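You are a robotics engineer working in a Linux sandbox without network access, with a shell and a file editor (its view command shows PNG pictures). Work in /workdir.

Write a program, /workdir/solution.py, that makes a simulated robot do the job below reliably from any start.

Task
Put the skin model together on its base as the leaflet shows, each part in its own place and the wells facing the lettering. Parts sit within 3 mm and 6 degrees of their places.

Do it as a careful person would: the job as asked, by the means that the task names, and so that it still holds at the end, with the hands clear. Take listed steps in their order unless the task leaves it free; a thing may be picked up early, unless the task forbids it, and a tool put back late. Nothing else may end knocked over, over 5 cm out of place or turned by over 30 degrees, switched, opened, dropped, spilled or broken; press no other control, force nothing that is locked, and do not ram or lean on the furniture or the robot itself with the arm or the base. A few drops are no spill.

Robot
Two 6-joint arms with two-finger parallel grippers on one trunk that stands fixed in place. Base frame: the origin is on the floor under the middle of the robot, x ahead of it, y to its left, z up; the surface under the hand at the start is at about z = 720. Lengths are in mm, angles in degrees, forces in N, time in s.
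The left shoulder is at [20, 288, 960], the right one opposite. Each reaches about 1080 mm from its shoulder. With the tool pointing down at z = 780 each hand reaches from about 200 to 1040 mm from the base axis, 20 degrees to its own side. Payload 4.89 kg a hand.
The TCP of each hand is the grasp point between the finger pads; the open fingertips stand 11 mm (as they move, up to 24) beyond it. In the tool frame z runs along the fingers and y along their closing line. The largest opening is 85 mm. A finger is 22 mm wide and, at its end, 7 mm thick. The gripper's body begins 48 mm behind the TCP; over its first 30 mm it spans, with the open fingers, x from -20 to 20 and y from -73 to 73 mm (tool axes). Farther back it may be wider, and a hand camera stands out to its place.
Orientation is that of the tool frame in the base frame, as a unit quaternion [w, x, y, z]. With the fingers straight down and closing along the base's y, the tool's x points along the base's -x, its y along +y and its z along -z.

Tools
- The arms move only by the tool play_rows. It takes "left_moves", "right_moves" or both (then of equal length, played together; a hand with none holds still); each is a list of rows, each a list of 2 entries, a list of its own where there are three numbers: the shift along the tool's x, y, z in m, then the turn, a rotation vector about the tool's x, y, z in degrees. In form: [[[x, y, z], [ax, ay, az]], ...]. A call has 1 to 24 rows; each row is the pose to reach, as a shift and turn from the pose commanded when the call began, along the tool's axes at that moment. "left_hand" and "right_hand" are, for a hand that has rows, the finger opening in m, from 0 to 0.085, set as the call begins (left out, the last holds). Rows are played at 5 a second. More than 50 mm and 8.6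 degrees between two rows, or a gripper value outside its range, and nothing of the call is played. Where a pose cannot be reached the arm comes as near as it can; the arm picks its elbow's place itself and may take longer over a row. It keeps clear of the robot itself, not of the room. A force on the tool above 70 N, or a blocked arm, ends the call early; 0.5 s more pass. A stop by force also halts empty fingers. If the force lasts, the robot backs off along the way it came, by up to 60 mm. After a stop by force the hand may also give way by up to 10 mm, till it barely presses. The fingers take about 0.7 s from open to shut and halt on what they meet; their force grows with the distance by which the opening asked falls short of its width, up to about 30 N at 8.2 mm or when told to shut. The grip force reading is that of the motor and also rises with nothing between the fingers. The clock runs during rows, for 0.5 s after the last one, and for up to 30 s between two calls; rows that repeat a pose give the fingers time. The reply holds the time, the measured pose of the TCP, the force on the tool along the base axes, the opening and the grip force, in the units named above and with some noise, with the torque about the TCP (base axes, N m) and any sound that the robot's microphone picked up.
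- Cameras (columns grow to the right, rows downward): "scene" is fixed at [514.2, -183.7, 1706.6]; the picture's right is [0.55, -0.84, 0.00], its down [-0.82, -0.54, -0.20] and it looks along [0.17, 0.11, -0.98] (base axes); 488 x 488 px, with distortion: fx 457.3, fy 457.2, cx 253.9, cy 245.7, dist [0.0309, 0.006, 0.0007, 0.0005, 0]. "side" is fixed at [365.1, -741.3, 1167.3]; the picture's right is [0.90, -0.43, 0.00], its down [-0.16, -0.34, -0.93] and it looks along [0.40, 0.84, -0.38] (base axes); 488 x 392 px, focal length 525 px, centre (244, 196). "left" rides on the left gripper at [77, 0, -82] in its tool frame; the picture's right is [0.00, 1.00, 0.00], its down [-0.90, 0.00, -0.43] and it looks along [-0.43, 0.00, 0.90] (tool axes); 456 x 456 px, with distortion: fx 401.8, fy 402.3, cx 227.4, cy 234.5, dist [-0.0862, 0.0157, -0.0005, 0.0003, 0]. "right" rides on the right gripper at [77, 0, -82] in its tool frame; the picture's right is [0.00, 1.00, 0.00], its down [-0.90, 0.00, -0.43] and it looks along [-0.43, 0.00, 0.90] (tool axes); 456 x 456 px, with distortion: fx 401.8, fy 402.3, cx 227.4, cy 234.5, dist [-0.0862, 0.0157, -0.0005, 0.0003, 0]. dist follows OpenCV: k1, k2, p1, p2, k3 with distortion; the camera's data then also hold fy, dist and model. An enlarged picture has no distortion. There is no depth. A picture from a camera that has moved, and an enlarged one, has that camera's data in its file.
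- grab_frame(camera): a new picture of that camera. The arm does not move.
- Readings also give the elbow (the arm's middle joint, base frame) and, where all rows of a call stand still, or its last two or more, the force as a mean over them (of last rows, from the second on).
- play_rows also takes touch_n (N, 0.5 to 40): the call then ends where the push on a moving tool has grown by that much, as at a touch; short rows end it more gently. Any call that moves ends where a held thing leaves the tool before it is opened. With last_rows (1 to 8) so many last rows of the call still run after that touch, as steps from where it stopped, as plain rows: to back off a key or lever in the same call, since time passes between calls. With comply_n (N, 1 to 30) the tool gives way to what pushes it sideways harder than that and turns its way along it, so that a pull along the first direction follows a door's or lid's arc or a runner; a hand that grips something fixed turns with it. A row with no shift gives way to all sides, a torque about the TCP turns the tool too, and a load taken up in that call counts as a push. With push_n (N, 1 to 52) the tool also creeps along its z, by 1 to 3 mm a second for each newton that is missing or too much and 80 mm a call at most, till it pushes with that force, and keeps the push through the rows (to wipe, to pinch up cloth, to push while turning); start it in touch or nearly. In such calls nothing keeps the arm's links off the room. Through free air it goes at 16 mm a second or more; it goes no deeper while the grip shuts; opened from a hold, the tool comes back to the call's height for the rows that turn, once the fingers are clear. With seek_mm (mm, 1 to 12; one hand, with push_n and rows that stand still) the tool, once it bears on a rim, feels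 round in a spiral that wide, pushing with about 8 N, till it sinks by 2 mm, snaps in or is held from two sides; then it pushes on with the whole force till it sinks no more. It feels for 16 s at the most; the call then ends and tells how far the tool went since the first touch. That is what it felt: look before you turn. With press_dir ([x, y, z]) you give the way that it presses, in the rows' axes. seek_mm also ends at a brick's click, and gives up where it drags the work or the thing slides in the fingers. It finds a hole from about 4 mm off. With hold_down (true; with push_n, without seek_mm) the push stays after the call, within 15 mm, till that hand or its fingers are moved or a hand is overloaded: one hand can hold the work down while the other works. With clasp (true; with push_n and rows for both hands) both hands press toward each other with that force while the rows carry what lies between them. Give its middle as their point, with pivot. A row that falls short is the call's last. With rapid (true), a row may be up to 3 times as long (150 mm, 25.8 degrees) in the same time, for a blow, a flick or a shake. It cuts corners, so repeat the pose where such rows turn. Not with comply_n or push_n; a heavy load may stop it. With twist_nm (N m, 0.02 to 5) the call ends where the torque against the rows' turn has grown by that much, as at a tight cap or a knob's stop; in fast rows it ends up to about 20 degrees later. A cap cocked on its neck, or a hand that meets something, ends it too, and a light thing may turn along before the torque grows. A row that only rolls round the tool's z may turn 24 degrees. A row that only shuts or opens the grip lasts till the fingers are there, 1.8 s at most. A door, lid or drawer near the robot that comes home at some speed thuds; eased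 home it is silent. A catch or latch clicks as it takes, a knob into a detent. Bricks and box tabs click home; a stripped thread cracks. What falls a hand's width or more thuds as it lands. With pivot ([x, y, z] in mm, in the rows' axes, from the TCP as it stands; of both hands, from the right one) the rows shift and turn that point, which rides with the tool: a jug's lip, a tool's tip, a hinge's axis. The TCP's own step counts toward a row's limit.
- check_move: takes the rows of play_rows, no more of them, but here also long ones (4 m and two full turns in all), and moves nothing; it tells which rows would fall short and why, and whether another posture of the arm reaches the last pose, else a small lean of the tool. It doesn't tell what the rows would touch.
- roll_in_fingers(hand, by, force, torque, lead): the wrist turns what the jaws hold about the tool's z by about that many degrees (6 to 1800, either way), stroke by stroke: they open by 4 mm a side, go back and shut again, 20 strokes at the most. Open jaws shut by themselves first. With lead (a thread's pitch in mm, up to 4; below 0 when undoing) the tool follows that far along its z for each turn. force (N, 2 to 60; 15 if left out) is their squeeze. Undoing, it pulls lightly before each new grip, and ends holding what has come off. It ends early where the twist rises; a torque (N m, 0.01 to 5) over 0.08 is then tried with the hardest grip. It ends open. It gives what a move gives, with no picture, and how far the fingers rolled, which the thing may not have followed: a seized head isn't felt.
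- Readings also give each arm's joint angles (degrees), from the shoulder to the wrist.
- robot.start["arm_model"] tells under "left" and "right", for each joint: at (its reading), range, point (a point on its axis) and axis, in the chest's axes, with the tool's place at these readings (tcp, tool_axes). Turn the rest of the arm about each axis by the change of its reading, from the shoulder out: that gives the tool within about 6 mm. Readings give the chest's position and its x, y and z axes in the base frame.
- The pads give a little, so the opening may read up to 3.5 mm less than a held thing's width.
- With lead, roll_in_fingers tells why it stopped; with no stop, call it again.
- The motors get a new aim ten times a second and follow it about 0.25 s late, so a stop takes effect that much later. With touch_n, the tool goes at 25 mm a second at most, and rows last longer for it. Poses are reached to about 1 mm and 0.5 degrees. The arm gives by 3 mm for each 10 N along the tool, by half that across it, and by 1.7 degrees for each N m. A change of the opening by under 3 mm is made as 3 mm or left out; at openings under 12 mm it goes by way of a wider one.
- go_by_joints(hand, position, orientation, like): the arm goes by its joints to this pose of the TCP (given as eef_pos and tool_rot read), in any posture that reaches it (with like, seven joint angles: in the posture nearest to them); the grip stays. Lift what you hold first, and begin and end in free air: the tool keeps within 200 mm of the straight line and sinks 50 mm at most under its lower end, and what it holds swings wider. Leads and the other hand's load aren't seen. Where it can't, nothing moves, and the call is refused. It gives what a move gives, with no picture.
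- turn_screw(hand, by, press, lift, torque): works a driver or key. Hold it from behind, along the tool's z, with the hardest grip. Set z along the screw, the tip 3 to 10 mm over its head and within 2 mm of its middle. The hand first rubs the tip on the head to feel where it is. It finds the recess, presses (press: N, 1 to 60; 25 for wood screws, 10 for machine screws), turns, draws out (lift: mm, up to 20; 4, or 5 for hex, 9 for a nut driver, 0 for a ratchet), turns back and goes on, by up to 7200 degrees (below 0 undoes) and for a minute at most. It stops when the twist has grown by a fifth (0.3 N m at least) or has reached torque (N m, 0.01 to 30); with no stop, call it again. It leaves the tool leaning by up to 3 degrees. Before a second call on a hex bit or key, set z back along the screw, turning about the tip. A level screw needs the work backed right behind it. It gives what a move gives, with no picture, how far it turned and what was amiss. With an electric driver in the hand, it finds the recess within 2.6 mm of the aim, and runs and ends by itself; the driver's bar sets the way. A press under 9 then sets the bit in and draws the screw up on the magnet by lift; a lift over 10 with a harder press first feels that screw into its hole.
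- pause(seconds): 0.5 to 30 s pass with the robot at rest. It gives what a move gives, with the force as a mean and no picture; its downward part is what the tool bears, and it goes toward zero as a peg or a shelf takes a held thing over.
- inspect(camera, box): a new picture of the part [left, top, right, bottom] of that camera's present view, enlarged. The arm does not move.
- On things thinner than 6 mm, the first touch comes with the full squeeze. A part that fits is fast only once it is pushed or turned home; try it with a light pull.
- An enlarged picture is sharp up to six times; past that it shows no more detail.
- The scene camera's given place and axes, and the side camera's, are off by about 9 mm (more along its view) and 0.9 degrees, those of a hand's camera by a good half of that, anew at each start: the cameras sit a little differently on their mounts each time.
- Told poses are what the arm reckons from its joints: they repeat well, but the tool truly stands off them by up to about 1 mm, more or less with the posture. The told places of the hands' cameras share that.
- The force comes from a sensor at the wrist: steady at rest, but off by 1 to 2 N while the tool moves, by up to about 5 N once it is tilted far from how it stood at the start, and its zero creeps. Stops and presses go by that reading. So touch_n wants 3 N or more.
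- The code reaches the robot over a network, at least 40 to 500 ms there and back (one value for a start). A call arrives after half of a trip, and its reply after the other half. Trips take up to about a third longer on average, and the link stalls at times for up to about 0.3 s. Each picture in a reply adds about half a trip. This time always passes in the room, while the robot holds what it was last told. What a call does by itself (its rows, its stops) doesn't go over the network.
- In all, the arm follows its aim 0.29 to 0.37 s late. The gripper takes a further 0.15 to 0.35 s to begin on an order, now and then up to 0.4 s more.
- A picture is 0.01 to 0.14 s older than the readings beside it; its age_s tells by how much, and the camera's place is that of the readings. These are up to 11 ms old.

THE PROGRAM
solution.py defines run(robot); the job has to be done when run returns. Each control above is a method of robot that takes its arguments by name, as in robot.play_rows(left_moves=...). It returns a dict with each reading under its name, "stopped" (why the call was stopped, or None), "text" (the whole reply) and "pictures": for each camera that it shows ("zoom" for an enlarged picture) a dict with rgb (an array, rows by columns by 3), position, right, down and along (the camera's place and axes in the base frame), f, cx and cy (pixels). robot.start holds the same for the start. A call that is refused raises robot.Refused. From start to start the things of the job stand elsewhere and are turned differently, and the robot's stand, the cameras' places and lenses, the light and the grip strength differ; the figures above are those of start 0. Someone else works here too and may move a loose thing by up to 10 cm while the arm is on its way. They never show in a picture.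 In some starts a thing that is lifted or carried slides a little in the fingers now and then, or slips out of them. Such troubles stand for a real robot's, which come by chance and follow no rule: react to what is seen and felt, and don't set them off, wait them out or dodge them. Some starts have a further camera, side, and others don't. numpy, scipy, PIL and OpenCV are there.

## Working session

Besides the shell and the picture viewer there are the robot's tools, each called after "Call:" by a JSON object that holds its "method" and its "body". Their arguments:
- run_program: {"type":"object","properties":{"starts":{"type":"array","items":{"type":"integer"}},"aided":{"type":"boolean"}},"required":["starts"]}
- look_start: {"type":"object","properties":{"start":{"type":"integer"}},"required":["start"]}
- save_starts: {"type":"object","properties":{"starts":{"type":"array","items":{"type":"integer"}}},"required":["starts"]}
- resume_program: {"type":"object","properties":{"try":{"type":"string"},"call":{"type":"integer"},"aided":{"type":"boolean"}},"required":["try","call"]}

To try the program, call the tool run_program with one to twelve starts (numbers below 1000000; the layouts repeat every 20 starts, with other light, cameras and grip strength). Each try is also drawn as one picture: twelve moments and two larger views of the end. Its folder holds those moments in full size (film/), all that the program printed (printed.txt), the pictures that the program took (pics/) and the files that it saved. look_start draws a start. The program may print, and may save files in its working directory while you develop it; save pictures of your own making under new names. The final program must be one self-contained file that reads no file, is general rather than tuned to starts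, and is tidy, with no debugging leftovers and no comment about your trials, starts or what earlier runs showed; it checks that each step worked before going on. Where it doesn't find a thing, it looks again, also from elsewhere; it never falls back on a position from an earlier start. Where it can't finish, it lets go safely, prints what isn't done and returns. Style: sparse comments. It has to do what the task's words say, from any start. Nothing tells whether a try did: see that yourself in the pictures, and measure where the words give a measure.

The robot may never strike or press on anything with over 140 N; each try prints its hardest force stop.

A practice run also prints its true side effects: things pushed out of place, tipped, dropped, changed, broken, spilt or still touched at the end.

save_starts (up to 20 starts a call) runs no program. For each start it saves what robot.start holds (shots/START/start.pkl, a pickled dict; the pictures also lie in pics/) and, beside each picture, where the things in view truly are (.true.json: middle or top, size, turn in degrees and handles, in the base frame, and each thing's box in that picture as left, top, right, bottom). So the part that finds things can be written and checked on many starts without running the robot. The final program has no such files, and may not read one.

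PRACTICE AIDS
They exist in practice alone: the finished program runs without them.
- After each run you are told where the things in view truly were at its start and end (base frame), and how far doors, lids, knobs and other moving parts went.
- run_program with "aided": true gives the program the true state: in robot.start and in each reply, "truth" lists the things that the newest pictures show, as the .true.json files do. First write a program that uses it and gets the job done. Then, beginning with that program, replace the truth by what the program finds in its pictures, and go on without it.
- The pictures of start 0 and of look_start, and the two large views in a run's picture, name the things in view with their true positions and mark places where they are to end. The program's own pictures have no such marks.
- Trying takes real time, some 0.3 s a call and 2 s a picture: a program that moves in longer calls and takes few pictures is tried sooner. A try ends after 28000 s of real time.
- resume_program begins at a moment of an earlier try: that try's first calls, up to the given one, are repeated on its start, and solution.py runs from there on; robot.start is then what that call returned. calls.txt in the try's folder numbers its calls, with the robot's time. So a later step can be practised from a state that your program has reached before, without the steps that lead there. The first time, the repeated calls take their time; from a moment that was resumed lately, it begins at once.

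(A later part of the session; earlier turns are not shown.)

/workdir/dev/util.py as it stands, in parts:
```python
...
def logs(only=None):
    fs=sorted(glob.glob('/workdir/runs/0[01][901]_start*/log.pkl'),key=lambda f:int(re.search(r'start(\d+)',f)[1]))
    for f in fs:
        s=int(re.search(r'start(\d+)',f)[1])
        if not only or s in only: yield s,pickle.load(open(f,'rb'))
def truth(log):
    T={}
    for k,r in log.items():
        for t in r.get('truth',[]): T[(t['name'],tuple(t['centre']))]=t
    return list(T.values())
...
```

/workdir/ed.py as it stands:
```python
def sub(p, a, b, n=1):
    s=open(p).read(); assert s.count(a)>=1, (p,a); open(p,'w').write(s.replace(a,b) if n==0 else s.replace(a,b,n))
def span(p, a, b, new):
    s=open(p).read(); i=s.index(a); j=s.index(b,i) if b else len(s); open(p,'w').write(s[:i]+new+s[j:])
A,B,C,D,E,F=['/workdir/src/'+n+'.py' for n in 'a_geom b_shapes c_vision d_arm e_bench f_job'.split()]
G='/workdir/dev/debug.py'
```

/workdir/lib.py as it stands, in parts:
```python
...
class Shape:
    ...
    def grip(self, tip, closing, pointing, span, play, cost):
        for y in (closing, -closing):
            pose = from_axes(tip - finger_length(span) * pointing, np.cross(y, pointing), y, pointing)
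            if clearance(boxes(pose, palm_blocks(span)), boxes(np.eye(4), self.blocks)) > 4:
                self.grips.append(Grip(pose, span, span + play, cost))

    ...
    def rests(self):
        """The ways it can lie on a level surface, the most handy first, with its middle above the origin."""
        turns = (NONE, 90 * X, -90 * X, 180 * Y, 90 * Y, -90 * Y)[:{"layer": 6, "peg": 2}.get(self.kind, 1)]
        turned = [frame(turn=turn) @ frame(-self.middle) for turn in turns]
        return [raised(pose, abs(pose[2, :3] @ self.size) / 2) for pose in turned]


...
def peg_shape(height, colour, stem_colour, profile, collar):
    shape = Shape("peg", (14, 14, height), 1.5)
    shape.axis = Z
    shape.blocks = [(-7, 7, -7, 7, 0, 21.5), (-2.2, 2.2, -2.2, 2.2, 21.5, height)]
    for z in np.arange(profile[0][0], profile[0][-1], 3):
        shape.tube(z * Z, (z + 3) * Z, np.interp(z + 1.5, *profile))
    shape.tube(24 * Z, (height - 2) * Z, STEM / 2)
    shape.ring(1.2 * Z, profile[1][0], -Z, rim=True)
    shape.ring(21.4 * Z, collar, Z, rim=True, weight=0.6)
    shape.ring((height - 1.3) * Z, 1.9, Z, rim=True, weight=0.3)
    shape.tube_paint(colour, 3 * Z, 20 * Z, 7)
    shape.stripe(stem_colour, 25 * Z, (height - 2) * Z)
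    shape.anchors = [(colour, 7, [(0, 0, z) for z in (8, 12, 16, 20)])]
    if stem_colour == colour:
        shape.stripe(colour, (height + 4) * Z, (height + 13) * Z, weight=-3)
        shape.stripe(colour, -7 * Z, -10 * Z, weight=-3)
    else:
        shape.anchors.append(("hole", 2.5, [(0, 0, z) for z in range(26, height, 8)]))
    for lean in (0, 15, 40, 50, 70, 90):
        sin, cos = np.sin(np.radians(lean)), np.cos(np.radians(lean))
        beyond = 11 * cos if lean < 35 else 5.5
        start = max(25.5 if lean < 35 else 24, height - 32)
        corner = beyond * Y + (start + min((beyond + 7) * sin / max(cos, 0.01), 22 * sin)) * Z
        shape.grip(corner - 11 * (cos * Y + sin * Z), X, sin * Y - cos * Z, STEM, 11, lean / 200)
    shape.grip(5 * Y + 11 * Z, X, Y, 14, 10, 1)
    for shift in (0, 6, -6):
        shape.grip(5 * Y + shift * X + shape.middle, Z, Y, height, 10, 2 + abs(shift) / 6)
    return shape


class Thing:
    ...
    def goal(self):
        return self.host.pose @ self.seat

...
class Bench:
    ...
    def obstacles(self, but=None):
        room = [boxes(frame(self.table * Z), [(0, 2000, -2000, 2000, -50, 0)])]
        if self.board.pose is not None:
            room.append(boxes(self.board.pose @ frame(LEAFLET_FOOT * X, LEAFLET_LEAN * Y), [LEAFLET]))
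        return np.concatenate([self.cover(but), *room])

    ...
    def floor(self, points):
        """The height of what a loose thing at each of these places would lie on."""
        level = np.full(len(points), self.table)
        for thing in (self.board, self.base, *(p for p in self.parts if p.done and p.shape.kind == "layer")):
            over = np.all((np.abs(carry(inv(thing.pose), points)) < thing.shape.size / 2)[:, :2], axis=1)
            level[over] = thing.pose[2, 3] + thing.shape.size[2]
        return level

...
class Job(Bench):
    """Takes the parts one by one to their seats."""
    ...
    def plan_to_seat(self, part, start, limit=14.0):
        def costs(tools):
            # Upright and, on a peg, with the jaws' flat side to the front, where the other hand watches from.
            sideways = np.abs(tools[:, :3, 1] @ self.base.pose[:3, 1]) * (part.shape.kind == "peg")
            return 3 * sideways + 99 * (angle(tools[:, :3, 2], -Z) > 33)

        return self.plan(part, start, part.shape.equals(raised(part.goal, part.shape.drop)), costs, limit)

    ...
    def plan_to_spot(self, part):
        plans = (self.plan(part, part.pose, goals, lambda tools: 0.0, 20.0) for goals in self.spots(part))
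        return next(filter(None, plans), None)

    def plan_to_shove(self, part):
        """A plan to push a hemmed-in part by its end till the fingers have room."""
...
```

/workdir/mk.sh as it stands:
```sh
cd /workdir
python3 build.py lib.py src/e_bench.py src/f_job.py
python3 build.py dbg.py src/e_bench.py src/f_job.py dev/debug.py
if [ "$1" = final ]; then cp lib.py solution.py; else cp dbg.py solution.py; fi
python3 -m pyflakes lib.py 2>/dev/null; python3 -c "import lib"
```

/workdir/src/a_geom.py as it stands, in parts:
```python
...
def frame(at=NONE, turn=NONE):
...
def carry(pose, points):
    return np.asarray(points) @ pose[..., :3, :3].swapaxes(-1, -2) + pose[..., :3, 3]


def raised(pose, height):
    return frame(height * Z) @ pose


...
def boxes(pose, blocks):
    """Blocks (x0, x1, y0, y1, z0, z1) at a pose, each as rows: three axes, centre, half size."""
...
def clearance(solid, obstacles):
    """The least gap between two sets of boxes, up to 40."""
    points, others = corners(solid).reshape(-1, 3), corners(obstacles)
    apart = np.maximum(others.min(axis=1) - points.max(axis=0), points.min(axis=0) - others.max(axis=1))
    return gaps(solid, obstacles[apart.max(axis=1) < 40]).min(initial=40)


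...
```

```bash
cd /workdir && cat > dev/t_mc.py <<'EOF'
from util import *
from collections import Counter
s,log=next(logs([0]))
class R: start=log['start']
N={'fat layer': 'fat layer', 'dermis': 'dermis layer', 'epidermis': 'epidermis layer', 'artery': 'model artery', 'vein': 'model vein', 'sweat gland': 'sweat gland', 'nerve ending': 'nerve ending'}
J=Job(R); T=truth(log); rng=np.random.default_rng(1)
hairs=sorted([t for t in T if t['name']=='hair follicle'],key=lambda t:t['centre'][1])
n=int(sys.argv[1])
for k in map(int,sys.argv[2:]):
    C=Counter(); worst=0
    for trial in range(n):
        by=rng.choice([-60,40,140]); J.base.pose=frame((705,by,728)); J.board.pose=frame((765,by,720))
        for i,p in enumerate(J.parts):
            t=[t for t in T if t['name']==N[p.name]][0] if p.name in N else hairs[i==6]
            p.pose=frame(np.array(t['centre'])+(by+10)*Y,(t['yaw']+(90 if p.shape.kind=='layer' else 0))*Z)@frame(-p.shape.middle); p.done=False
            if i<k: p.pose=p.goal; p.done=True
        p=J.parts[k]; rests=p.shape.rests()
        while 1:
            r=rng.choice({'layer':[0,0,0,3,4,5],'peg':[0,1,1,1]}.get(p.shape.kind,[0]))
            at=np.array([rng.uniform(570,900),by+rng.uniform(-280,280),0]) if trial%2 else np.array([rng.uniform(620,800),by+rng.uniform(-130,130),0])
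            at[2]=J.floor(at[None])[0]
            p.pose=frame(at,rng.choice([rng.uniform(0,360),90*rng.integers(4)+rng.normal()*5])*Z)@rests[r]
            if clearance(boxes(raised(p.pose,0.5),p.shape.blocks),J.obstacles(p))>0: break
        st=p.pose; seq=[]
        for _ in range(5):
            t0=time.time()
            if J.plan_to_seat(p,p.pose): seq.append('seat'); break
            elif p.shape.kind!='peg' and (q:=J.plan_to_shove(p)): seq.append('shove'); p.pose=q.goal
            elif q:=J.plan_to_spot(p): seq.append('spot%d'%round(q.goal[2,2])); p.pose=q.goal
            else: seq.append('FAIL'); break
            worst=max(worst,time.time()-t0)
        C[(int(min(r,4)),*seq)]+=1
        if seq[-1]!='seat': print('  ',p.name,r,by,(carry(st,p.shape.middle)-by*Y).round(),'axis',(st[:3,2] if p.shape.kind=='peg' else st[:3,1])[:2],seq,flush=True)
    print(p.name,dict(C),'worst %.0fs'%worst,flush=True)
EOF
cd dev; (OMP_NUM_THREADS=1 timeout 560 python3 t_mc.py 100 2 4 5 7 > /tmp/a.txt 2>&1 &  OMP_NUM_THREADS=1 timeout 560 python3 t_mc.py 40 0 3 8 > /tmp/b.txt 2>&1; wait); cat /tmp/a.txt /tmp/b.txt | cut -c1-330
```

```text
   vein 0 40 [ 772. -261.  726.] axis [-0.99  0.1 ] ['FAIL']
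   vein 0 40 [730. 258. 726.] axis [-1.    0.02] ['FAIL']
vein {(0, 'seat'): 96, (0, 'shove', 'seat'): 2, (0, 'FAIL'): 2} worst 3s
   sweat gland 1 -60 [741. -76. 757.] axis [-0.06  1.  ] ['FAIL']
   sweat gland 1 140 [768. 100. 735.] axis [ 0.52 -0.85] ['FAIL']
   sweat gland 1 140 [745. -38. 757.] axis [-0.24  0.97] ['FAIL']
sweat gland {(1, 'spot0', 'spot1', 'seat'): 34, (1, 'spot1', 'seat'): 28, (0, 'seat'): 34, (1, 'FAIL'): 3, (0, 'spot1', 'seat'): 1} worst 1s
   nerve ending 1 140 [751. -81. 757.] axis [-0.42  0.91] ['FAIL']
   nerve ending 1 40 [635. -19. 735.] axis [0.47 0.88] ['FAIL']
   nerve ending 1 140 [637.  12. 735.] axis [-0.02  1.  ] ['FAIL']
   nerve ending 1 140 [602. -51. 727.] axis [0.08 1.  ] ['FAIL']
   nerve ending 1 -60 [742.  56. 757.] axis [0.04 1.  ] ['FAIL']
   nerve ending 1 -60 [782.  88. 735.] axis [-0.89 -0.45] ['FAIL']
   nerve ending 1 40 [686.  91. 757.] axis [ 0.85 -0.53] ['FAIL']
   nerve ending 1 40 [661. -25. 757.] axis [-0.39 -0.92] ['FAIL']
   nerve ending 1 140 [768.  84. 735.] axis [ 0.08 -1.  ] ['FAIL']
   nerve ending 1 140 [717.  83. 757.] axis [ 1.   -0.02] ['FAIL']
nerve ending {(1, 'spot1', 'seat'): 27, (0, 'seat'): 30, (1, 'spot0', 'spot1', 'seat'): 32, (1, 'FAIL'): 10, (0, 'spot1', 'seat'): 1} worst 1s
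   right hair 1 -60 [667.  42. 757.] axis [-0.09  1.  ] ['FAIL']
   right hair 1 40 [842.  44. 735.] axis [-0.16 -0.99] ['FAIL']
   right hair 1 140 [670.  39. 757.] axis [ 0.1  -0.99] ['FAIL']
   right hair 1 -60 [660. 124. 735.] axis [ 0.75 -0.67] ['FAIL']
right hair {(0, 'seat'): 33, (1, 'spot1', 'seat'): 24, (1, 'spot0', 'spot1', 'seat'): 38, (1, 'FAIL'): 4, (0, 'spot1', 'seat'): 1} worst 1s
fat layer {(0, 'seat'): 12, (4, 'spot0', 'spot1', 'seat'): 19, (3, 'spot0', 'spot1', 'seat'): 7, (4, 'spot0', 'spot0', 'spot1', 'seat'): 2} worst 2s
   dermis 3 40 [727. 130. 746.] axis [-1.   -0.06] ['FAIL']
dermis {(4, 'spot0', 'spot1', 'seat'): 20, (0, 'seat'): 11, (3, 'spot0', 'spot1', 'seat'): 6, (4, 'spot0', 'spot0', 'spot1', 'seat'): 1, (3, 'FAIL'): 1, (3, 'spot-1', 'spot0', 'spot1', 'seat'): 1} worst 3s
epidermis {(4, 'spot0', 'spot1', 'seat'): 27, (0, 'seat'): 9, (3, 'spot0', 'spot1', 'seat'): 3, (3, 'spot-1', 'spot0', 'spot1', 'seat'): 1} worst 4s
```

```bash
cd /workdir && python3 - <<'EOF'
from ed import *
sub(B,'''    for shift in (0, 6, -6):
        shape.grip(5 * Y + shift * X + shape.middle, Z, Y, height, 10, 2 + abs(shift) / 6)
''','''    for depth, shift in product((4.5, 1.5), (0, 6, -6)):
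        shape.grip(depth * Y + shift * X + shape.middle, Z, Y, height, 10, 8 - 1.5 * depth + abs(shift) / 6)
''')
EOF
sh mk.sh
```

```text
(no output)
```

Call:
{"method": "run_program", "body": {"starts": [5,6,8,10,11,12,13,14,15,16,17,19], "aided": true}}

```text
start 5: the program ran to its end; ended at 603 s after 305 calls; force stops 0; side effects: none; picture: runs/015_start5/film.png
truly, at the start (base frame, mm): fat layer middle [870.0, 170.0, 741.0], turned -90.0 degrees; dermis layer middle [895.0, -99.0, 746.0], turned -84.0 degrees; epidermis layer middle [801.0, 40.0, 734.0], turned -90.0 degrees; model artery middle [750.0, 240.0, 742.0], turned -90.0 degrees; model vein middle [750.0, -160.0, 742.0], turned -90.0 degrees; hair follicle middle [660.0, 265.0, 762.0], turned -90.0 degrees; sweat gland middle [694.0, -126.0, 751.0], turned 119.0 degrees; nerve ending middle [620.0, 190.0, 748.0], turned -56.0 degrees; hair follicle middle [660.0, -185.0, 762.0], turned -90.0 degrees; purple face towel middle [700.0, 476.0, 743.0], its own corners [[628.0, 554.0, 728.0], [622.0, 397.0, 739.0], [764.0, 405.0, 753.0], [716.0, 532.0, 763.0]], 29% lying open; purple toner plug middle [642.0, -327.0, 726.0], turned 90.0 degrees; purple toner plug middle [702.0, -348.0, 726.0], turned 90.0 degrees; yellow toner plug middle [702.0, -306.0, 726.0], turned 90.0 degrees; red toner plug middle [642.0, -369.0, 726.0], turned 90.0 degrees; yellow toner plug middle [642.0, -284.0, 726.0], turned 90.0 degrees; red toner plug middle [702.0, -390.0, 726.0], turned 90.0 degrees
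truly, at the end (base frame, mm): fat layer middle [706.0, 40.0, 763.0], turned -90.0 degrees; dermis layer middle [706.0, 40.0, 794.0], turned -90.0 degrees; epidermis layer middle [706.0, 40.0, 818.0], turned -90.0 degrees; model artery middle [706.0, 56.0, 776.0], turned -90.0 degrees; model vein middle [706.0, 24.0, 776.0], turned -90.0 degrees; hair follicle middle [684.0, 83.0, 822.0], turned -165.0 degrees; sweat gland middle [683.0, 55.0, 811.0], turned 162.0 degrees; nerve ending middle [683.0, 26.0, 808.0], turned -115.0 degrees; hair follicle middle [683.0, -1.0, 822.0], turned 0.0 degrees; green toner plug middle [642.0, -497.0, 726.0], turned 90.0 degrees; blue toner plug middle [642.0, -454.0, 726.0], turned 90.0 degrees; orange toner plug middle [642.0, -412.0, 726.0], turned 90.0 degrees; red toner plug middle [642.0, -369.0, 726.0], turned 90.0 degrees; purple toner plug middle [642.0, -327.0, 726.0], turned 90.0 degrees; purple face towel middle [700.0, 476.0, 743.0], its own corners [[628.0, 554.0, 728.0], [622.0, 397.0, 739.0], [764.0, 405.0, 753.0], [716.0, 532.0, 763.0]], 29% lying open; white towel dish middle [700.0, 475.0, 740.0], turned -90.0 degrees
The skin model is put together.

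start 6: the program ran to its end; ended at 406 s after 197 calls; force stops 0; side effects: none; picture: runs/015_start6/film.png
truly, at the start (base frame, mm): fat layer middle [887.0, 190.0, 741.0], turned 89.0 degrees; dermis layer middle [887.0, -22.0, 746.0], turned -94.0 degrees; epidermis layer middle [801.0, 40.0, 734.0], turned -90.0 degrees; model artery middle [750.0, 240.0, 742.0], turned -90.0 degrees; model vein middle [750.0, -160.0, 742.0], turned -90.0 degrees; hair follicle middle [660.0, 265.0, 762.0], turned -90.0 degrees; sweat gland middle [660.0, -135.0, 751.0], turned -90.0 degrees; nerve ending middle [583.0, 285.0, 740.0], turned -47.0 degrees; hair follicle middle [660.0, -185.0, 762.0], turned -90.0 degrees; purple toner plug middle [702.0, -348.0, 726.0], turned 90.0 degrees; yellow toner plug middle [702.0, -306.0, 726.0], turned 90.0 degrees; red toner plug middle [702.0, -390.0, 726.0], turned 90.0 degrees; purple toner plug middle [642.0, -327.0, 726.0], turned 90.0 degrees; red toner plug middle [642.0, -369.0, 726.0], turned 90.0 degrees; yellow toner plug middle [642.0, -284.0, 726.0], turned 90.0 degrees; orange toner plug middle [702.0, -433.0, 726.0], turned 90.0 degrees
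truly, at the end (base frame, mm): fat layer middle [652.0, 45.0, 763.0], turned -125.0 degrees; dermis layer middle [887.0, -22.0, 746.0], turned -94.0 degrees; epidermis layer middle [801.0, 40.0, 734.0], turned -90.0 degrees; model artery middle [665.0, 55.0, 776.0], turned -125.0 degrees; model vein middle [612.0, -71.0, 734.0], turned 91.0 degrees; hair follicle middle [660.0, 265.0, 762.0], turned -90.0 degrees; sweat gland middle [660.0, -135.0, 751.0], turned -90.0 degrees; nerve ending middle [583.0, 285.0, 740.0], turned -47.0 degrees; hair follicle middle [660.0, -185.0, 762.0], turned -90.0 degrees; green toner plug middle [642.0, -497.0, 726.0], turned 90.0 degrees; blue toner plug middle [642.0, -454.0, 726.0], turned 90.0 degrees; orange toner plug middle [642.0, -412.0, 726.0], turned 90.0 degrees; red toner plug middle [642.0, -369.0, 726.0], turned 90.0 degrees; purple toner plug middle [642.0, -327.0, 726.0], turned 90.0 degrees; purple face towel middle [700.0, 476.0, 743.0], its own corners [[628.0, 554.0, 728.0], [622.0, 397.0, 739.0], [764.0, 405.0, 753.0], [716.0, 532.0, 763.0]], 29% lying open; white towel dish middle [700.0, 475.0, 740.0], turned -90.0 degrees
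Setback: the fat layer is no longer where it was.
Setback: the vein slipped out of the fingers.
Setback: there is no way to take the vein.
Setback: the right arm was stopped on its way.
Setback: the right arm was stopped on its way.
Setback: the right arm was stopped on its way.
Setback: the right arm was stopped on its way.
Setback: the right arm was stopped on its way.
Setback: the right arm was stopped on its way.
Setback: the right arm was stopped on its way.
Setback: the right arm was stopped on its way.
Not in place: vein, dermis, sweat gland, nerve ending, left hair, right hair, epidermis.

start 8: the program did not end by itself; ended at 68 s after 34 calls; force stops 0; side effects: none; picture: runs/015_start8/film.png
truly, at the start (base frame, mm): fat layer middle [870.0, 170.0, 741.0], turned -90.0 degrees; dermis layer middle [898.0, -138.0, 746.0], turned 93.0 degrees; epidermis layer middle [801.0, 40.0, 734.0], turned -90.0 degrees; model artery middle [750.0, 240.0, 742.0], turned -90.0 degrees; model vein middle [750.0, -160.0, 742.0], turned -90.0 degrees; hair follicle middle [660.0, 265.0, 762.0], turned -90.0 degrees; sweat gland middle [690.0, -249.0, 743.0], turned 161.0 degrees; nerve ending middle [587.0, 367.0, 740.0], turned 22.0 degrees; hair follicle middle [660.0, -185.0, 762.0], turned -90.0 degrees; red toner plug middle [642.0, -369.0, 726.0], turned 90.0 degrees; purple toner plug middle [642.0, -327.0, 726.0], turned 90.0 degrees; orange toner plug middle [642.0, -412.0, 726.0], turned 90.0 degrees; yellow toner plug middle [642.0, -284.0, 726.0], turned 90.0 degrees; purple toner plug middle [702.0, -348.0, 726.0], turned 90.0 degrees; red toner plug middle [702.0, -390.0, 726.0], turned 90.0 degrees; yellow toner plug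 middle [702.0, -306.0, 726.0], turned 90.0 degrees
truly, at the end (base frame, mm): fat layer middle [870.0, 170.0, 741.0], turned -90.0 degrees; dermis layer middle [898.0, -138.0, 746.0], turned 93.0 degrees; epidermis layer middle [801.0, 40.0, 734.0], turned -90.0 degrees; model artery middle [750.0, 240.0, 742.0], turned -90.0 degrees; model vein middle [750.0, -160.0, 742.0], turned -90.0 degrees; hair follicle middle [660.0, 265.0, 762.0], turned -90.0 degrees; sweat gland middle [690.0, -249.0, 743.0], turned 161.0 degrees; nerve ending middle [587.0, 367.0, 740.0], turned 22.0 degrees; hair follicle middle [660.0, -185.0, 762.0], turned -90.0 degrees; green toner plug middle [642.0, -497.0, 726.0], turned 90.0 degrees; blue toner plug middle [642.0, -454.0, 726.0], turned 90.0 degrees; orange toner plug middle [642.0, -412.0, 726.0], turned 90.0 degrees; red toner plug middle [642.0, -369.0, 726.0], turned 90.0 degrees; purple toner plug middle [642.0, -327.0, 726.0], turned 90.0 degrees; purple face towel middle [700.0, 476.0, 743.0], its own corners [[628.0, 554.0, 728.0], [622.0, 397.0, 739.0], [764.0, 405.0, 753.0], [716.0, 532.0, 763.0]], 29% lying open; white towel dish middle [700.0, 475.0, 740.0], turned -90.0 degrees

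start 10: the program ran to its end; ended at 546 s after 296 calls; force stops 0; side effects: none; picture: runs/015_start10/film.png
truly, at the start (base frame, mm): fat layer middle [870.0, 170.0, 741.0], turned -90.0 degrees; dermis layer middle [870.0, -90.0, 746.0], turned -90.0 degrees; epidermis layer middle [801.0, 40.0, 734.0], turned -90.0 degrees; model artery middle [750.0, 240.0, 742.0], turned -90.0 degrees; model vein middle [750.0, -160.0, 742.0], turned -90.0 degrees; hair follicle middle [660.0, 265.0, 762.0], turned -90.0 degrees; sweat gland middle [676.0, -241.0, 743.0], turned 137.0 degrees; nerve ending middle [567.0, 314.0, 740.0], turned -53.0 degrees; hair follicle middle [660.0, -185.0, 762.0], turned -90.0 degrees; yellow toner plug middle [642.0, -284.0, 726.0], turned 90.0 degrees; purple toner plug middle [642.0, -327.0, 726.0], turned 90.0 degrees; red toner plug middle [642.0, -369.0, 726.0], turned 90.0 degrees; yellow toner plug middle [702.0, -306.0, 726.0], turned 90.0 degrees; purple toner plug middle [702.0, -348.0, 726.0], turned 90.0 degrees; orange toner plug middle [642.0, -412.0, 726.0], turned 90.0 degrees; red toner plug middle [702.0, -390.0, 726.0], turned 90.0 degrees
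truly, at the end (base frame, mm): fat layer middle [705.0, 40.0, 763.0], turned -90.0 degrees; dermis layer middle [705.0, 40.0, 794.0], turned -90.0 degrees; epidermis layer middle [705.0, 40.0, 818.0], turned -90.0 degrees; model artery middle [706.0, 56.0, 776.0], turned -90.0 degrees; model vein middle [705.0, 24.0, 776.0], turned -90.0 degrees; hair follicle middle [682.0, -1.0, 822.0], turned -150.0 degrees; sweat gland middle [683.0, 55.0, 811.0], turned 167.0 degrees; nerve ending middle [682.0, 27.0, 808.0], turned -128.0 degrees; hair follicle middle [683.0, 83.0, 822.0], turned -15.0 degrees; green toner plug middle [642.0, -497.0, 726.0], turned 90.0 degrees; blue toner plug middle [642.0, -454.0, 726.0], turned 90.0 degrees; orange toner plug middle [642.0, -412.0, 726.0], turned 90.0 degrees; red toner plug middle [642.0, -369.0, 726.0], turned 90.0 degrees; purple toner plug middle [642.0, -327.0, 726.0], turned 90.0 degrees; purple face towel middle [700.0, 476.0, 743.0], its own corners [[628.0, 554.0, 728.0], [622.0, 397.0, 739.0], [764.0, 405.0, 753.0], [716.0, 532.0, 763.0]], 29% lying open; white towel dish middle [700.0, 475.0, 740.0], turned -90.0 degrees
The skin model is put together.

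start 11: the program ran to its end; ended at 565 s after 284 calls; force stops 0; side effects: none; picture: runs/015_start11/film.png
truly, at the start (base frame, mm): fat layer middle [859.0, 229.0, 741.0], turned -80.0 degrees; dermis layer middle [870.0, -90.0, 746.0], turned -90.0 degrees; epidermis layer middle [801.0, 40.0, 734.0], turned -90.0 degrees; model artery middle [750.0, 240.0, 742.0], turned -90.0 degrees; model vein middle [750.0, -160.0, 742.0], turned -90.0 degrees; hair follicle middle [660.0, 265.0, 762.0], turned -90.0 degrees; sweat gland middle [699.0, -109.0, 751.0], turned -70.0 degrees; nerve ending middle [583.0, 343.0, 740.0], turned 85.0 degrees; hair follicle middle [660.0, -185.0, 762.0], turned -90.0 degrees; yellow toner plug middle [642.0, -284.0, 726.0], turned 90.0 degrees; purple toner plug middle [642.0, -327.0, 726.0], turned 90.0 degrees; skin model base middle [705.0, 40.0, 776.0], turned -90.0 degrees; red toner plug middle [642.0, -369.0, 726.0], turned 90.0 degrees; yellow toner plug middle [702.0, -306.0, 726.0], turned 90.0 degrees; purple toner plug middle [702.0, -348.0, 726.0], turned 90.0 degrees; purple face towel middle [700.0, 476.0, 743.0], its own corners [[628.0, 554.0, 728.0], [622.0, 397.0, 739.0], [764.0, 405.0, 753.0], [716.0, 532.0, 763.0]], 29% lying open
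truly, at the end (base frame, mm): fat layer middle [705.0, 40.0, 763.0], turned -90.0 degrees; dermis layer middle [705.0, 40.0, 794.0], turned -90.0 degrees; epidermis layer middle [705.0, 40.0, 818.0], turned -90.0 degrees; model artery middle [706.0, 56.0, 776.0], turned -90.0 degrees; model vein middle [705.0, 24.0, 776.0], turned -90.0 degrees; hair follicle middle [682.0, -1.0, 822.0], turned -150.0 degrees; sweat gland middle [683.0, 55.0, 811.0], turned -25.0 degrees; nerve ending middle [682.0, 26.0, 808.0], turned 40.0 degrees; hair follicle middle [683.0, 82.0, 822.0], turned -15.0 degrees; green toner plug middle [642.0, -497.0, 726.0], turned 90.0 degrees; blue toner plug middle [642.0, -454.0, 726.0], turned 90.0 degrees; orange toner plug middle [642.0, -412.0, 726.0], turned 90.0 degrees; red toner plug middle [642.0, -369.0, 726.0], turned 90.0 degrees; purple toner plug middle [642.0, -327.0, 726.0], turned 90.0 degrees; purple face towel middle [700.0, 476.0, 743.0], its own corners [[628.0, 554.0, 728.0], [622.0, 397.0, 739.0], [764.0, 405.0, 753.0], [716.0, 532.0, 763.0]], 29% lying open; white towel dish middle [700.0, 475.0, 740.0], turned -90.0 degrees
The skin model is put together.

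start 12: the program did not end by itself; ended at 59 s after 34 calls; force stops 0; side effects: none; picture: runs/015_start12/film.png
truly, at the start (base frame, mm): fat layer middle [870.0, 120.0, 741.0], turned -90.0 degrees; dermis layer middle [870.0, -140.0, 746.0], turned -90.0 degrees; epidermis layer middle [801.0, -10.0, 734.0], turned -90.0 degrees; model artery middle [750.0, 190.0, 742.0], turned -90.0 degrees; model vein middle [750.0, -210.0, 742.0], turned -90.0 degrees; hair follicle middle [660.0, 215.0, 762.0], turned -90.0 degrees; sweat gland middle [660.0, -185.0, 751.0], turned -90.0 degrees; nerve ending middle [588.0, 295.0, 740.0], turned -47.0 degrees; hair follicle middle [660.0, -235.0, 762.0], turned -90.0 degrees; skin model base middle [705.0, -10.0, 776.0], turned -90.0 degrees; purple toner plug middle [642.0, -377.0, 726.0], turned 90.0 degrees; yellow toner plug middle [642.0, -334.0, 726.0], turned 90.0 degrees; red toner plug middle [642.0, -419.0, 726.0], turned 90.0 degrees; orange toner plug middle [642.0, -462.0, 726.0], turned 90.0 degrees; yellow toner plug middle [702.0, -356.0, 726.0], turned 90.0 degrees; purple toner plug middle [702.0, -398.0, 726.0], turned 90.0 degrees
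truly, at the end (base frame, mm): fat layer middle [870.0, 120.0, 741.0], turned -90.0 degrees; dermis layer middle [870.0, -140.0, 746.0], turned -90.0 degrees; epidermis layer middle [801.0, -10.0, 734.0], turned -90.0 degrees; model artery middle [750.0, 190.0, 742.0], turned -90.0 degrees; model vein middle [750.0, -210.0, 742.0], turned -90.0 degrees; hair follicle middle [660.0, 215.0, 762.0], turned -90.0 degrees; sweat gland middle [660.0, -185.0, 751.0], turned -90.0 degrees; nerve ending middle [588.0, 295.0, 740.0], turned -47.0 degrees; hair follicle middle [660.0, -235.0, 762.0], turned -90.0 degrees; orange toner plug middle [642.0, -462.0, 726.0], turned 90.0 degrees; blue toner plug middle [642.0, -504.0, 726.0], turned 90.0 degrees; red toner plug middle [642.0, -419.0, 726.0], turned 90.0 degrees; green toner plug middle [642.0, -547.0, 726.0], turned 90.0 degrees; purple toner plug middle [642.0, -377.0, 726.0], turned 90.0 degrees; yellow toner plug middle [642.0, -334.0, 726.0], turned 90.0 degrees; purple face towel middle [700.0, 426.0, 743.0], its own corners [[628.0, 504.0, 728.0], [622.0, 347.0, 739.0], [764.0, 355.0, 753.0], [716.0, 482.0, 763.0]], 29% lying open

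start 13: the program did not end by itself; ended at 55 s after 34 calls; force stops 0; side effects: none; picture: runs/015_start13/film.png
truly, at the start (base frame, mm): fat layer middle [853.0, 222.0, 741.0], turned 107.0 degrees; dermis layer middle [870.0, -90.0, 746.0], turned -90.0 degrees; epidermis layer middle [801.0, 40.0, 734.0], turned -90.0 degrees; model artery middle [750.0, 240.0, 742.0], turned -90.0 degrees; model vein middle [750.0, -160.0, 742.0], turned -90.0 degrees; hair follicle middle [660.0, 265.0, 762.0], turned -90.0 degrees; sweat gland middle [659.0, -95.0, 751.0], turned -122.0 degrees; nerve ending middle [654.0, 159.0, 748.0], turned -11.0 degrees; hair follicle middle [660.0, -185.0, 762.0], turned -90.0 degrees; purple toner plug middle [642.0, -327.0, 726.0], turned 90.0 degrees; yellow toner plug middle [642.0, -284.0, 726.0], turned 90.0 degrees; red toner plug middle [642.0, -369.0, 726.0], turned 90.0 degrees; orange toner plug middle [642.0, -412.0, 726.0], turned 90.0 degrees; yellow toner plug middle [702.0, -306.0, 726.0], turned 90.0 degrees; purple toner plug middle [702.0, -348.0, 726.0], turned 90.0 degrees; skin model base middle [705.0, 40.0, 776.0], turned -90.0 degrees
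truly, at the end (base frame, mm): fat layer middle [853.0, 222.0, 741.0], turned 107.0 degrees; dermis layer middle [870.0, -90.0, 746.0], turned -90.0 degrees; epidermis layer middle [801.0, 40.0, 734.0], turned -90.0 degrees; model artery middle [750.0, 240.0, 742.0], turned -90.0 degrees; model vein middle [750.0, -160.0, 742.0], turned -90.0 degrees; hair follicle middle [660.0, 265.0, 762.0], turned -90.0 degrees; sweat gland middle [659.0, -95.0, 751.0], turned -122.0 degrees; nerve ending middle [654.0, 159.0, 748.0], turned -11.0 degrees; hair follicle middle [660.0, -185.0, 762.0], turned -90.0 degrees; green toner plug middle [642.0, -497.0, 726.0], turned 90.0 degrees; blue toner plug middle [642.0, -454.0, 726.0], turned 90.0 degrees; orange toner plug middle [642.0, -412.0, 726.0], turned 90.0 degrees; red toner plug middle [642.0, -369.0, 726.0], turned 90.0 degrees; purple toner plug middle [642.0, -327.0, 726.0], turned 90.0 degrees; purple face towel middle [700.0, 476.0, 743.0], its own corners [[628.0, 554.0, 728.0], [622.0, 397.0, 739.0], [764.0, 405.0, 753.0], [716.0, 532.0, 763.0]], 29% lying open; white towel dish middle [700.0, 475.0, 740.0], turned -90.0 degrees

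start 14: the program ran to its end; ended at 677 s after 326 calls; force stops 0; side effects: none; picture: runs/015_start14/film.png
truly, at the start (base frame, mm): fat layer middle [817.0, 288.0, 741.0], turned 1.0 degrees; dermis layer middle [870.0, 10.0, 746.0], turned -90.0 degrees; epidermis layer middle [851.0, 197.0, 734.0], turned -178.0 degrees; model artery middle [750.0, 340.0, 742.0], turned -90.0 degrees; model vein middle [750.0, -60.0, 742.0], turned -90.0 degrees; hair follicle middle [660.0, 365.0, 762.0], turned -90.0 degrees; sweat gland middle [683.0, 14.0, 751.0], turned 63.0 degrees; nerve ending middle [671.0, 444.0, 740.0], turned 142.0 degrees; hair follicle middle [660.0, -85.0, 762.0], turned -90.0 degrees; yellow toner plug middle [642.0, -184.0, 726.0], turned 90.0 degrees; purple toner plug middle [642.0, -227.0, 726.0], turned 90.0 degrees; yellow toner plug middle [702.0, -206.0, 726.0], turned 90.0 degrees; red toner plug middle [642.0, -269.0, 726.0], turned 90.0 degrees; purple toner plug middle [702.0, -248.0, 726.0], turned 90.0 degrees; red toner plug middle [702.0, -290.0, 726.0], turned 90.0 degrees; orange toner plug middle [642.0, -312.0, 726.0], turned 90.0 degrees
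truly, at the end (base frame, mm): fat layer middle [705.0, 140.0, 763.0], turned -90.0 degrees; dermis layer middle [705.0, 140.0, 794.0], turned -90.0 degrees; epidermis layer middle [705.0, 140.0, 818.0], turned -90.0 degrees; model artery middle [705.0, 156.0, 776.0], turned -90.0 degrees; model vein middle [705.0, 124.0, 776.0], turned -90.0 degrees; hair follicle middle [683.0, 182.0, 822.0], turned -150.0 degrees; sweat gland middle [683.0, 154.0, 811.0], turned 49.0 degrees; nerve ending middle [683.0, 126.0, 808.0], turned 104.0 degrees; hair follicle middle [683.0, 98.0, 822.0], turned -30.0 degrees; green toner plug middle [642.0, -397.0, 726.0], turned 90.0 degrees; blue toner plug middle [642.0, -354.0, 726.0], turned 90.0 degrees; orange toner plug middle [642.0, -312.0, 726.0], turned 90.0 degrees; green toner plug middle [702.0, -418.0, 726.0], turned 90.0 degrees; purple face towel middle [700.0, 576.0, 743.0], its own corners [[628.0, 654.0, 728.0], [622.0, 497.0, 739.0], [764.0, 505.0, 753.0], [716.0, 632.0, 763.0]], 29% lying open; white towel dish middle [700.0, 575.0, 740.0], turned -90.0 degrees; red toner plug middle [642.0, -269.0, 726.0], turned 90.0 degrees
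Setback: the fat layer slipped out of the fingers.
Setback: the dermis slipped out of the fingers.
The skin model is put together.

start 15: the program did not end by itself; ended at 55 s after 34 calls; force stops 0; side effects: none; picture: runs/015_start15/film.png
truly, at the start (base frame, mm): fat layer middle [848.0, 234.0, 741.0], turned -79.0 degrees; dermis layer middle [884.0, -130.0, 746.0], turned -95.0 degrees; epidermis layer middle [801.0, 40.0, 734.0], turned -90.0 degrees; model artery middle [750.0, 240.0, 742.0], turned -90.0 degrees; model vein middle [750.0, -160.0, 742.0], turned -90.0 degrees; hair follicle middle [660.0, 265.0, 762.0], turned -90.0 degrees; sweat gland middle [668.0, -91.0, 751.0], turned -11.0 degrees; nerve ending middle [669.0, 185.0, 748.0], turned -117.0 degrees; hair follicle middle [660.0, -185.0, 762.0], turned -90.0 degrees; yellow toner plug middle [642.0, -284.0, 726.0], turned 90.0 degrees; purple toner plug middle [642.0, -327.0, 726.0], turned 90.0 degrees; yellow toner plug middle [702.0, -306.0, 726.0], turned 90.0 degrees; red toner plug middle [642.0, -369.0, 726.0], turned 90.0 degrees; purple face towel middle [700.0, 476.0, 743.0], its own corners [[628.0, 554.0, 728.0], [622.0, 397.0, 739.0], [764.0, 405.0, 753.0], [716.0, 532.0, 763.0]], 29% lying open; purple toner plug middle [702.0, -348.0, 726.0], turned 90.0 degrees; skin model base middle [705.0, 40.0, 776.0], turned -90.0 degrees
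truly, at the end (base frame, mm): fat layer middle [848.0, 234.0, 741.0], turned -79.0 degrees; dermis layer middle [884.0, -130.0, 746.0], turned -95.0 degrees; epidermis layer middle [801.0, 40.0, 734.0], turned -90.0 degrees; model artery middle [750.0, 240.0, 742.0], turned -90.0 degrees; model vein middle [750.0, -160.0, 742.0], turned -90.0 degrees; hair follicle middle [660.0, 265.0, 762.0], turned -90.0 degrees; sweat gland middle [668.0, -91.0, 751.0], turned -11.0 degrees; nerve ending middle [669.0, 185.0, 748.0], turned -117.0 degrees; hair follicle middle [660.0, -185.0, 762.0], turned -90.0 degrees; green toner plug middle [642.0, -497.0, 726.0], turned 90.0 degrees; blue toner plug middle [642.0, -454.0, 726.0], turned 90.0 degrees; orange toner plug middle [642.0, -412.0, 726.0], turned 90.0 degrees; red toner plug middle [642.0, -369.0, 726.0], turned 90.0 degrees; purple toner plug middle [642.0, -327.0, 726.0], turned 90.0 degrees; purple face towel middle [700.0, 476.0, 743.0], its own corners [[628.0, 554.0, 728.0], [622.0, 397.0, 739.0], [764.0, 405.0, 753.0], [716.0, 532.0, 763.0]], 29% lying open; white towel dish middle [700.0, 475.0, 740.0], turned -90.0 degrees

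start 16: the program ran to its end; ended at 620 s after 299 calls; force stops 0; side effects: none; picture: runs/015_start16/film.png
truly, at the start (base frame, mm): fat layer middle [868.0, 261.0, 741.0], turned -115.0 degrees; dermis layer middle [880.0, -90.0, 746.0], turned -105.0 degrees; epidermis layer middle [801.0, 90.0, 734.0], turned -90.0 degrees; model artery middle [750.0, 290.0, 742.0], turned -90.0 degrees; model vein middle [750.0, -110.0, 742.0], turned -90.0 degrees; hair follicle middle [660.0, 315.0, 762.0], turned -90.0 degrees; sweat gland middle [692.0, -77.0, 751.0], turned 14.0 degrees; nerve ending middle [587.0, 162.0, 740.0], turned -177.0 degrees; hair follicle middle [660.0, -135.0, 762.0], turned -90.0 degrees; yellow toner plug middle [642.0, -234.0, 726.0], turned 90.0 degrees; purple toner plug middle [642.0, -277.0, 726.0], turned 90.0 degrees; red toner plug middle [642.0, -319.0, 726.0], turned 90.0 degrees; yellow toner plug middle [702.0, -256.0, 726.0], turned 90.0 degrees; purple toner plug middle [702.0, -298.0, 726.0], turned 90.0 degrees; orange toner plug middle [642.0, -362.0, 726.0], turned 90.0 degrees; red toner plug middle [702.0, -340.0, 726.0], turned 90.0 degrees
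truly, at the end (base frame, mm): fat layer middle [705.0, 90.0, 763.0], turned -90.0 degrees; dermis layer middle [705.0, 90.0, 794.0], turned -90.0 degrees; epidermis layer middle [705.0, 90.0, 818.0], turned -90.0 degrees; model artery middle [706.0, 106.0, 776.0], turned -90.0 degrees; model vein middle [706.0, 74.0, 776.0], turned -90.0 degrees; hair follicle middle [683.0, 132.0, 822.0], turned -149.0 degrees; sweat gland middle [683.0, 104.0, 811.0], turned 43.0 degrees; nerve ending middle [683.0, 76.0, 808.0], turned 109.0 degrees; hair follicle middle [682.0, 48.0, 822.0], turned -15.0 degrees; green toner plug middle [642.0, -447.0, 726.0], turned 90.0 degrees; blue toner plug middle [642.0, -404.0, 726.0], turned 90.0 degrees; orange toner plug middle [642.0, -362.0, 726.0], turned 90.0 degrees; red toner plug middle [642.0, -319.0, 726.0], turned 90.0 degrees; purple face towel middle [700.0, 526.0, 743.0], its own corners [[628.0, 604.0, 728.0], [622.0, 447.0, 739.0], [764.0, 455.0, 753.0], [716.0, 582.0, 763.0]], 29% lying open; white towel dish middle [700.0, 525.0, 740.0], turned -90.0 degrees; green toner plug middle [702.0, -468.0, 726.0], turned 90.0 degrees
Setback: the dermis is no longer where it was.
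The skin model is put together.

start 17: the program ran to its end; ended at 652 s after 312 calls; force stops 0; side effects: none; picture: runs/015_start17/film.png
truly, at the start (base frame, mm): fat layer middle [894.0, -8.0, 741.0], turned 94.0 degrees; dermis layer middle [870.0, -190.0, 746.0], turned -90.0 degrees; epidermis layer middle [801.0, -60.0, 734.0], turned -90.0 degrees; model artery middle [750.0, 140.0, 742.0], turned -90.0 degrees; model vein middle [750.0, -260.0, 742.0], turned -90.0 degrees; hair follicle middle [660.0, 165.0, 762.0], turned -90.0 degrees; sweat gland middle [690.0, -349.0, 743.0], turned -12.0 degrees; nerve ending middle [691.0, 169.0, 748.0], turned -174.0 degrees; hair follicle middle [660.0, -285.0, 762.0], turned -90.0 degrees; yellow toner plug middle [642.0, -384.0, 726.0], turned 90.0 degrees; purple toner plug middle [642.0, -427.0, 726.0], turned 90.0 degrees; red toner plug middle [642.0, -469.0, 726.0], turned 90.0 degrees; skin model base middle [705.0, -60.0, 776.0], turned -90.0 degrees; orange toner plug middle [642.0, -512.0, 726.0], turned 90.0 degrees; yellow toner plug middle [702.0, -406.0, 726.0], turned 90.0 degrees; purple toner plug middle [702.0, -448.0, 726.0], turned 90.0 degrees
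truly, at the end (base frame, mm): fat layer middle [705.0, -60.0, 763.0], turned -90.0 degrees; dermis layer middle [705.0, -60.0, 794.0], turned -90.0 degrees; epidermis layer middle [705.0, -60.0, 818.0], turned -90.0 degrees; model artery middle [705.0, -44.0, 776.0], turned -90.0 degrees; model vein middle [705.0, -76.0, 776.0], turned -90.0 degrees; hair follicle middle [682.0, -18.0, 822.0], turned -150.0 degrees; sweat gland middle [683.0, -46.0, 811.0], turned 33.0 degrees; nerve ending middle [682.0, -74.0, 808.0], turned 96.0 degrees; hair follicle middle [682.0, -103.0, 822.0], turned -15.0 degrees; red toner plug middle [642.0, -469.0, 726.0], turned 90.0 degrees; orange toner plug middle [642.0, -512.0, 726.0], turned 90.0 degrees; purple toner plug middle [642.0, -427.0, 726.0], turned 90.0 degrees; blue toner plug middle [642.0, -554.0, 726.0], turned 90.0 degrees; yellow toner plug middle [642.0, -384.0, 726.0], turned 90.0 degrees; green toner plug middle [642.0, -597.0, 726.0], turned 90.0 degrees; red toner plug middle [702.0, -490.0, 726.0], turned 90.0 degrees
Setback: the fat layer is no longer where it was.
The skin model is put together.

start 19: the program ran to its end; ended at 786 s after 349 calls; force stops 0; side effects: none; picture: runs/015_start19/film.png
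truly, at the start (base frame, mm): fat layer middle [873.0, 239.0, 741.0], turned 89.0 degrees; dermis layer middle [898.0, -3.0, 746.0], turned 93.0 degrees; epidermis layer middle [801.0, 40.0, 734.0], turned -90.0 degrees; model artery middle [750.0, 240.0, 742.0], turned -90.0 degrees; model vein middle [750.0, -160.0, 742.0], turned -90.0 degrees; hair follicle middle [660.0, 265.0, 762.0], turned -90.0 degrees; sweat gland middle [682.0, -81.0, 751.0], turned 71.0 degrees; nerve ending middle [647.0, 179.0, 748.0], turned 20.0 degrees; hair follicle middle [660.0, -185.0, 762.0], turned -90.0 degrees; yellow toner plug middle [702.0, -306.0, 726.0], turned 90.0 degrees; purple toner plug middle [642.0, -327.0, 726.0], turned 90.0 degrees; yellow toner plug middle [642.0, -284.0, 726.0], turned 90.0 degrees; purple toner plug middle [702.0, -348.0, 726.0], turned 90.0 degrees; red toner plug middle [642.0, -369.0, 726.0], turned 90.0 degrees; red toner plug middle [702.0, -390.0, 726.0], turned 90.0 degrees; orange toner plug middle [642.0, -412.0, 726.0], turned 90.0 degrees
truly, at the end (base frame, mm): fat layer middle [705.0, 40.0, 763.0], turned -90.0 degrees; dermis layer middle [705.0, 40.0, 794.0], turned -90.0 degrees; epidermis layer middle [705.0, 40.0, 818.0], turned -90.0 degrees; model artery middle [706.0, 56.0, 776.0], turned -90.0 degrees; model vein middle [705.0, 24.0, 776.0], turned -90.0 degrees; hair follicle middle [682.0, 82.0, 822.0], turned -150.0 degrees; sweat gland middle [682.0, 54.0, 811.0], turned 75.0 degrees; nerve ending middle [682.0, 26.0, 808.0], turned 5.0 degrees; hair follicle middle [682.0, -2.0, 822.0], turned -30.0 degrees; green toner plug middle [642.0, -497.0, 726.0], turned 90.0 degrees; blue toner plug middle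 [642.0, -454.0, 726.0], turned 90.0 degrees; orange toner plug middle [642.0, -412.0, 726.0], turned 90.0 degrees; red toner plug middle [642.0, -369.0, 726.0], turned 90.0 degrees; purple toner plug middle [642.0, -327.0, 726.0], turned 90.0 degrees; purple face towel middle [700.0, 476.0, 743.0], its own corners [[628.0, 554.0, 728.0], [622.0, 397.0, 739.0], [764.0, 405.0, 753.0], [716.0, 532.0, 763.0]], 29% lying open; white towel dish middle [700.0, 475.0, 740.0], turned -90.0 degrees
Setback: the nerve ending slipped out of the fingers.
The skin model is put together.
```

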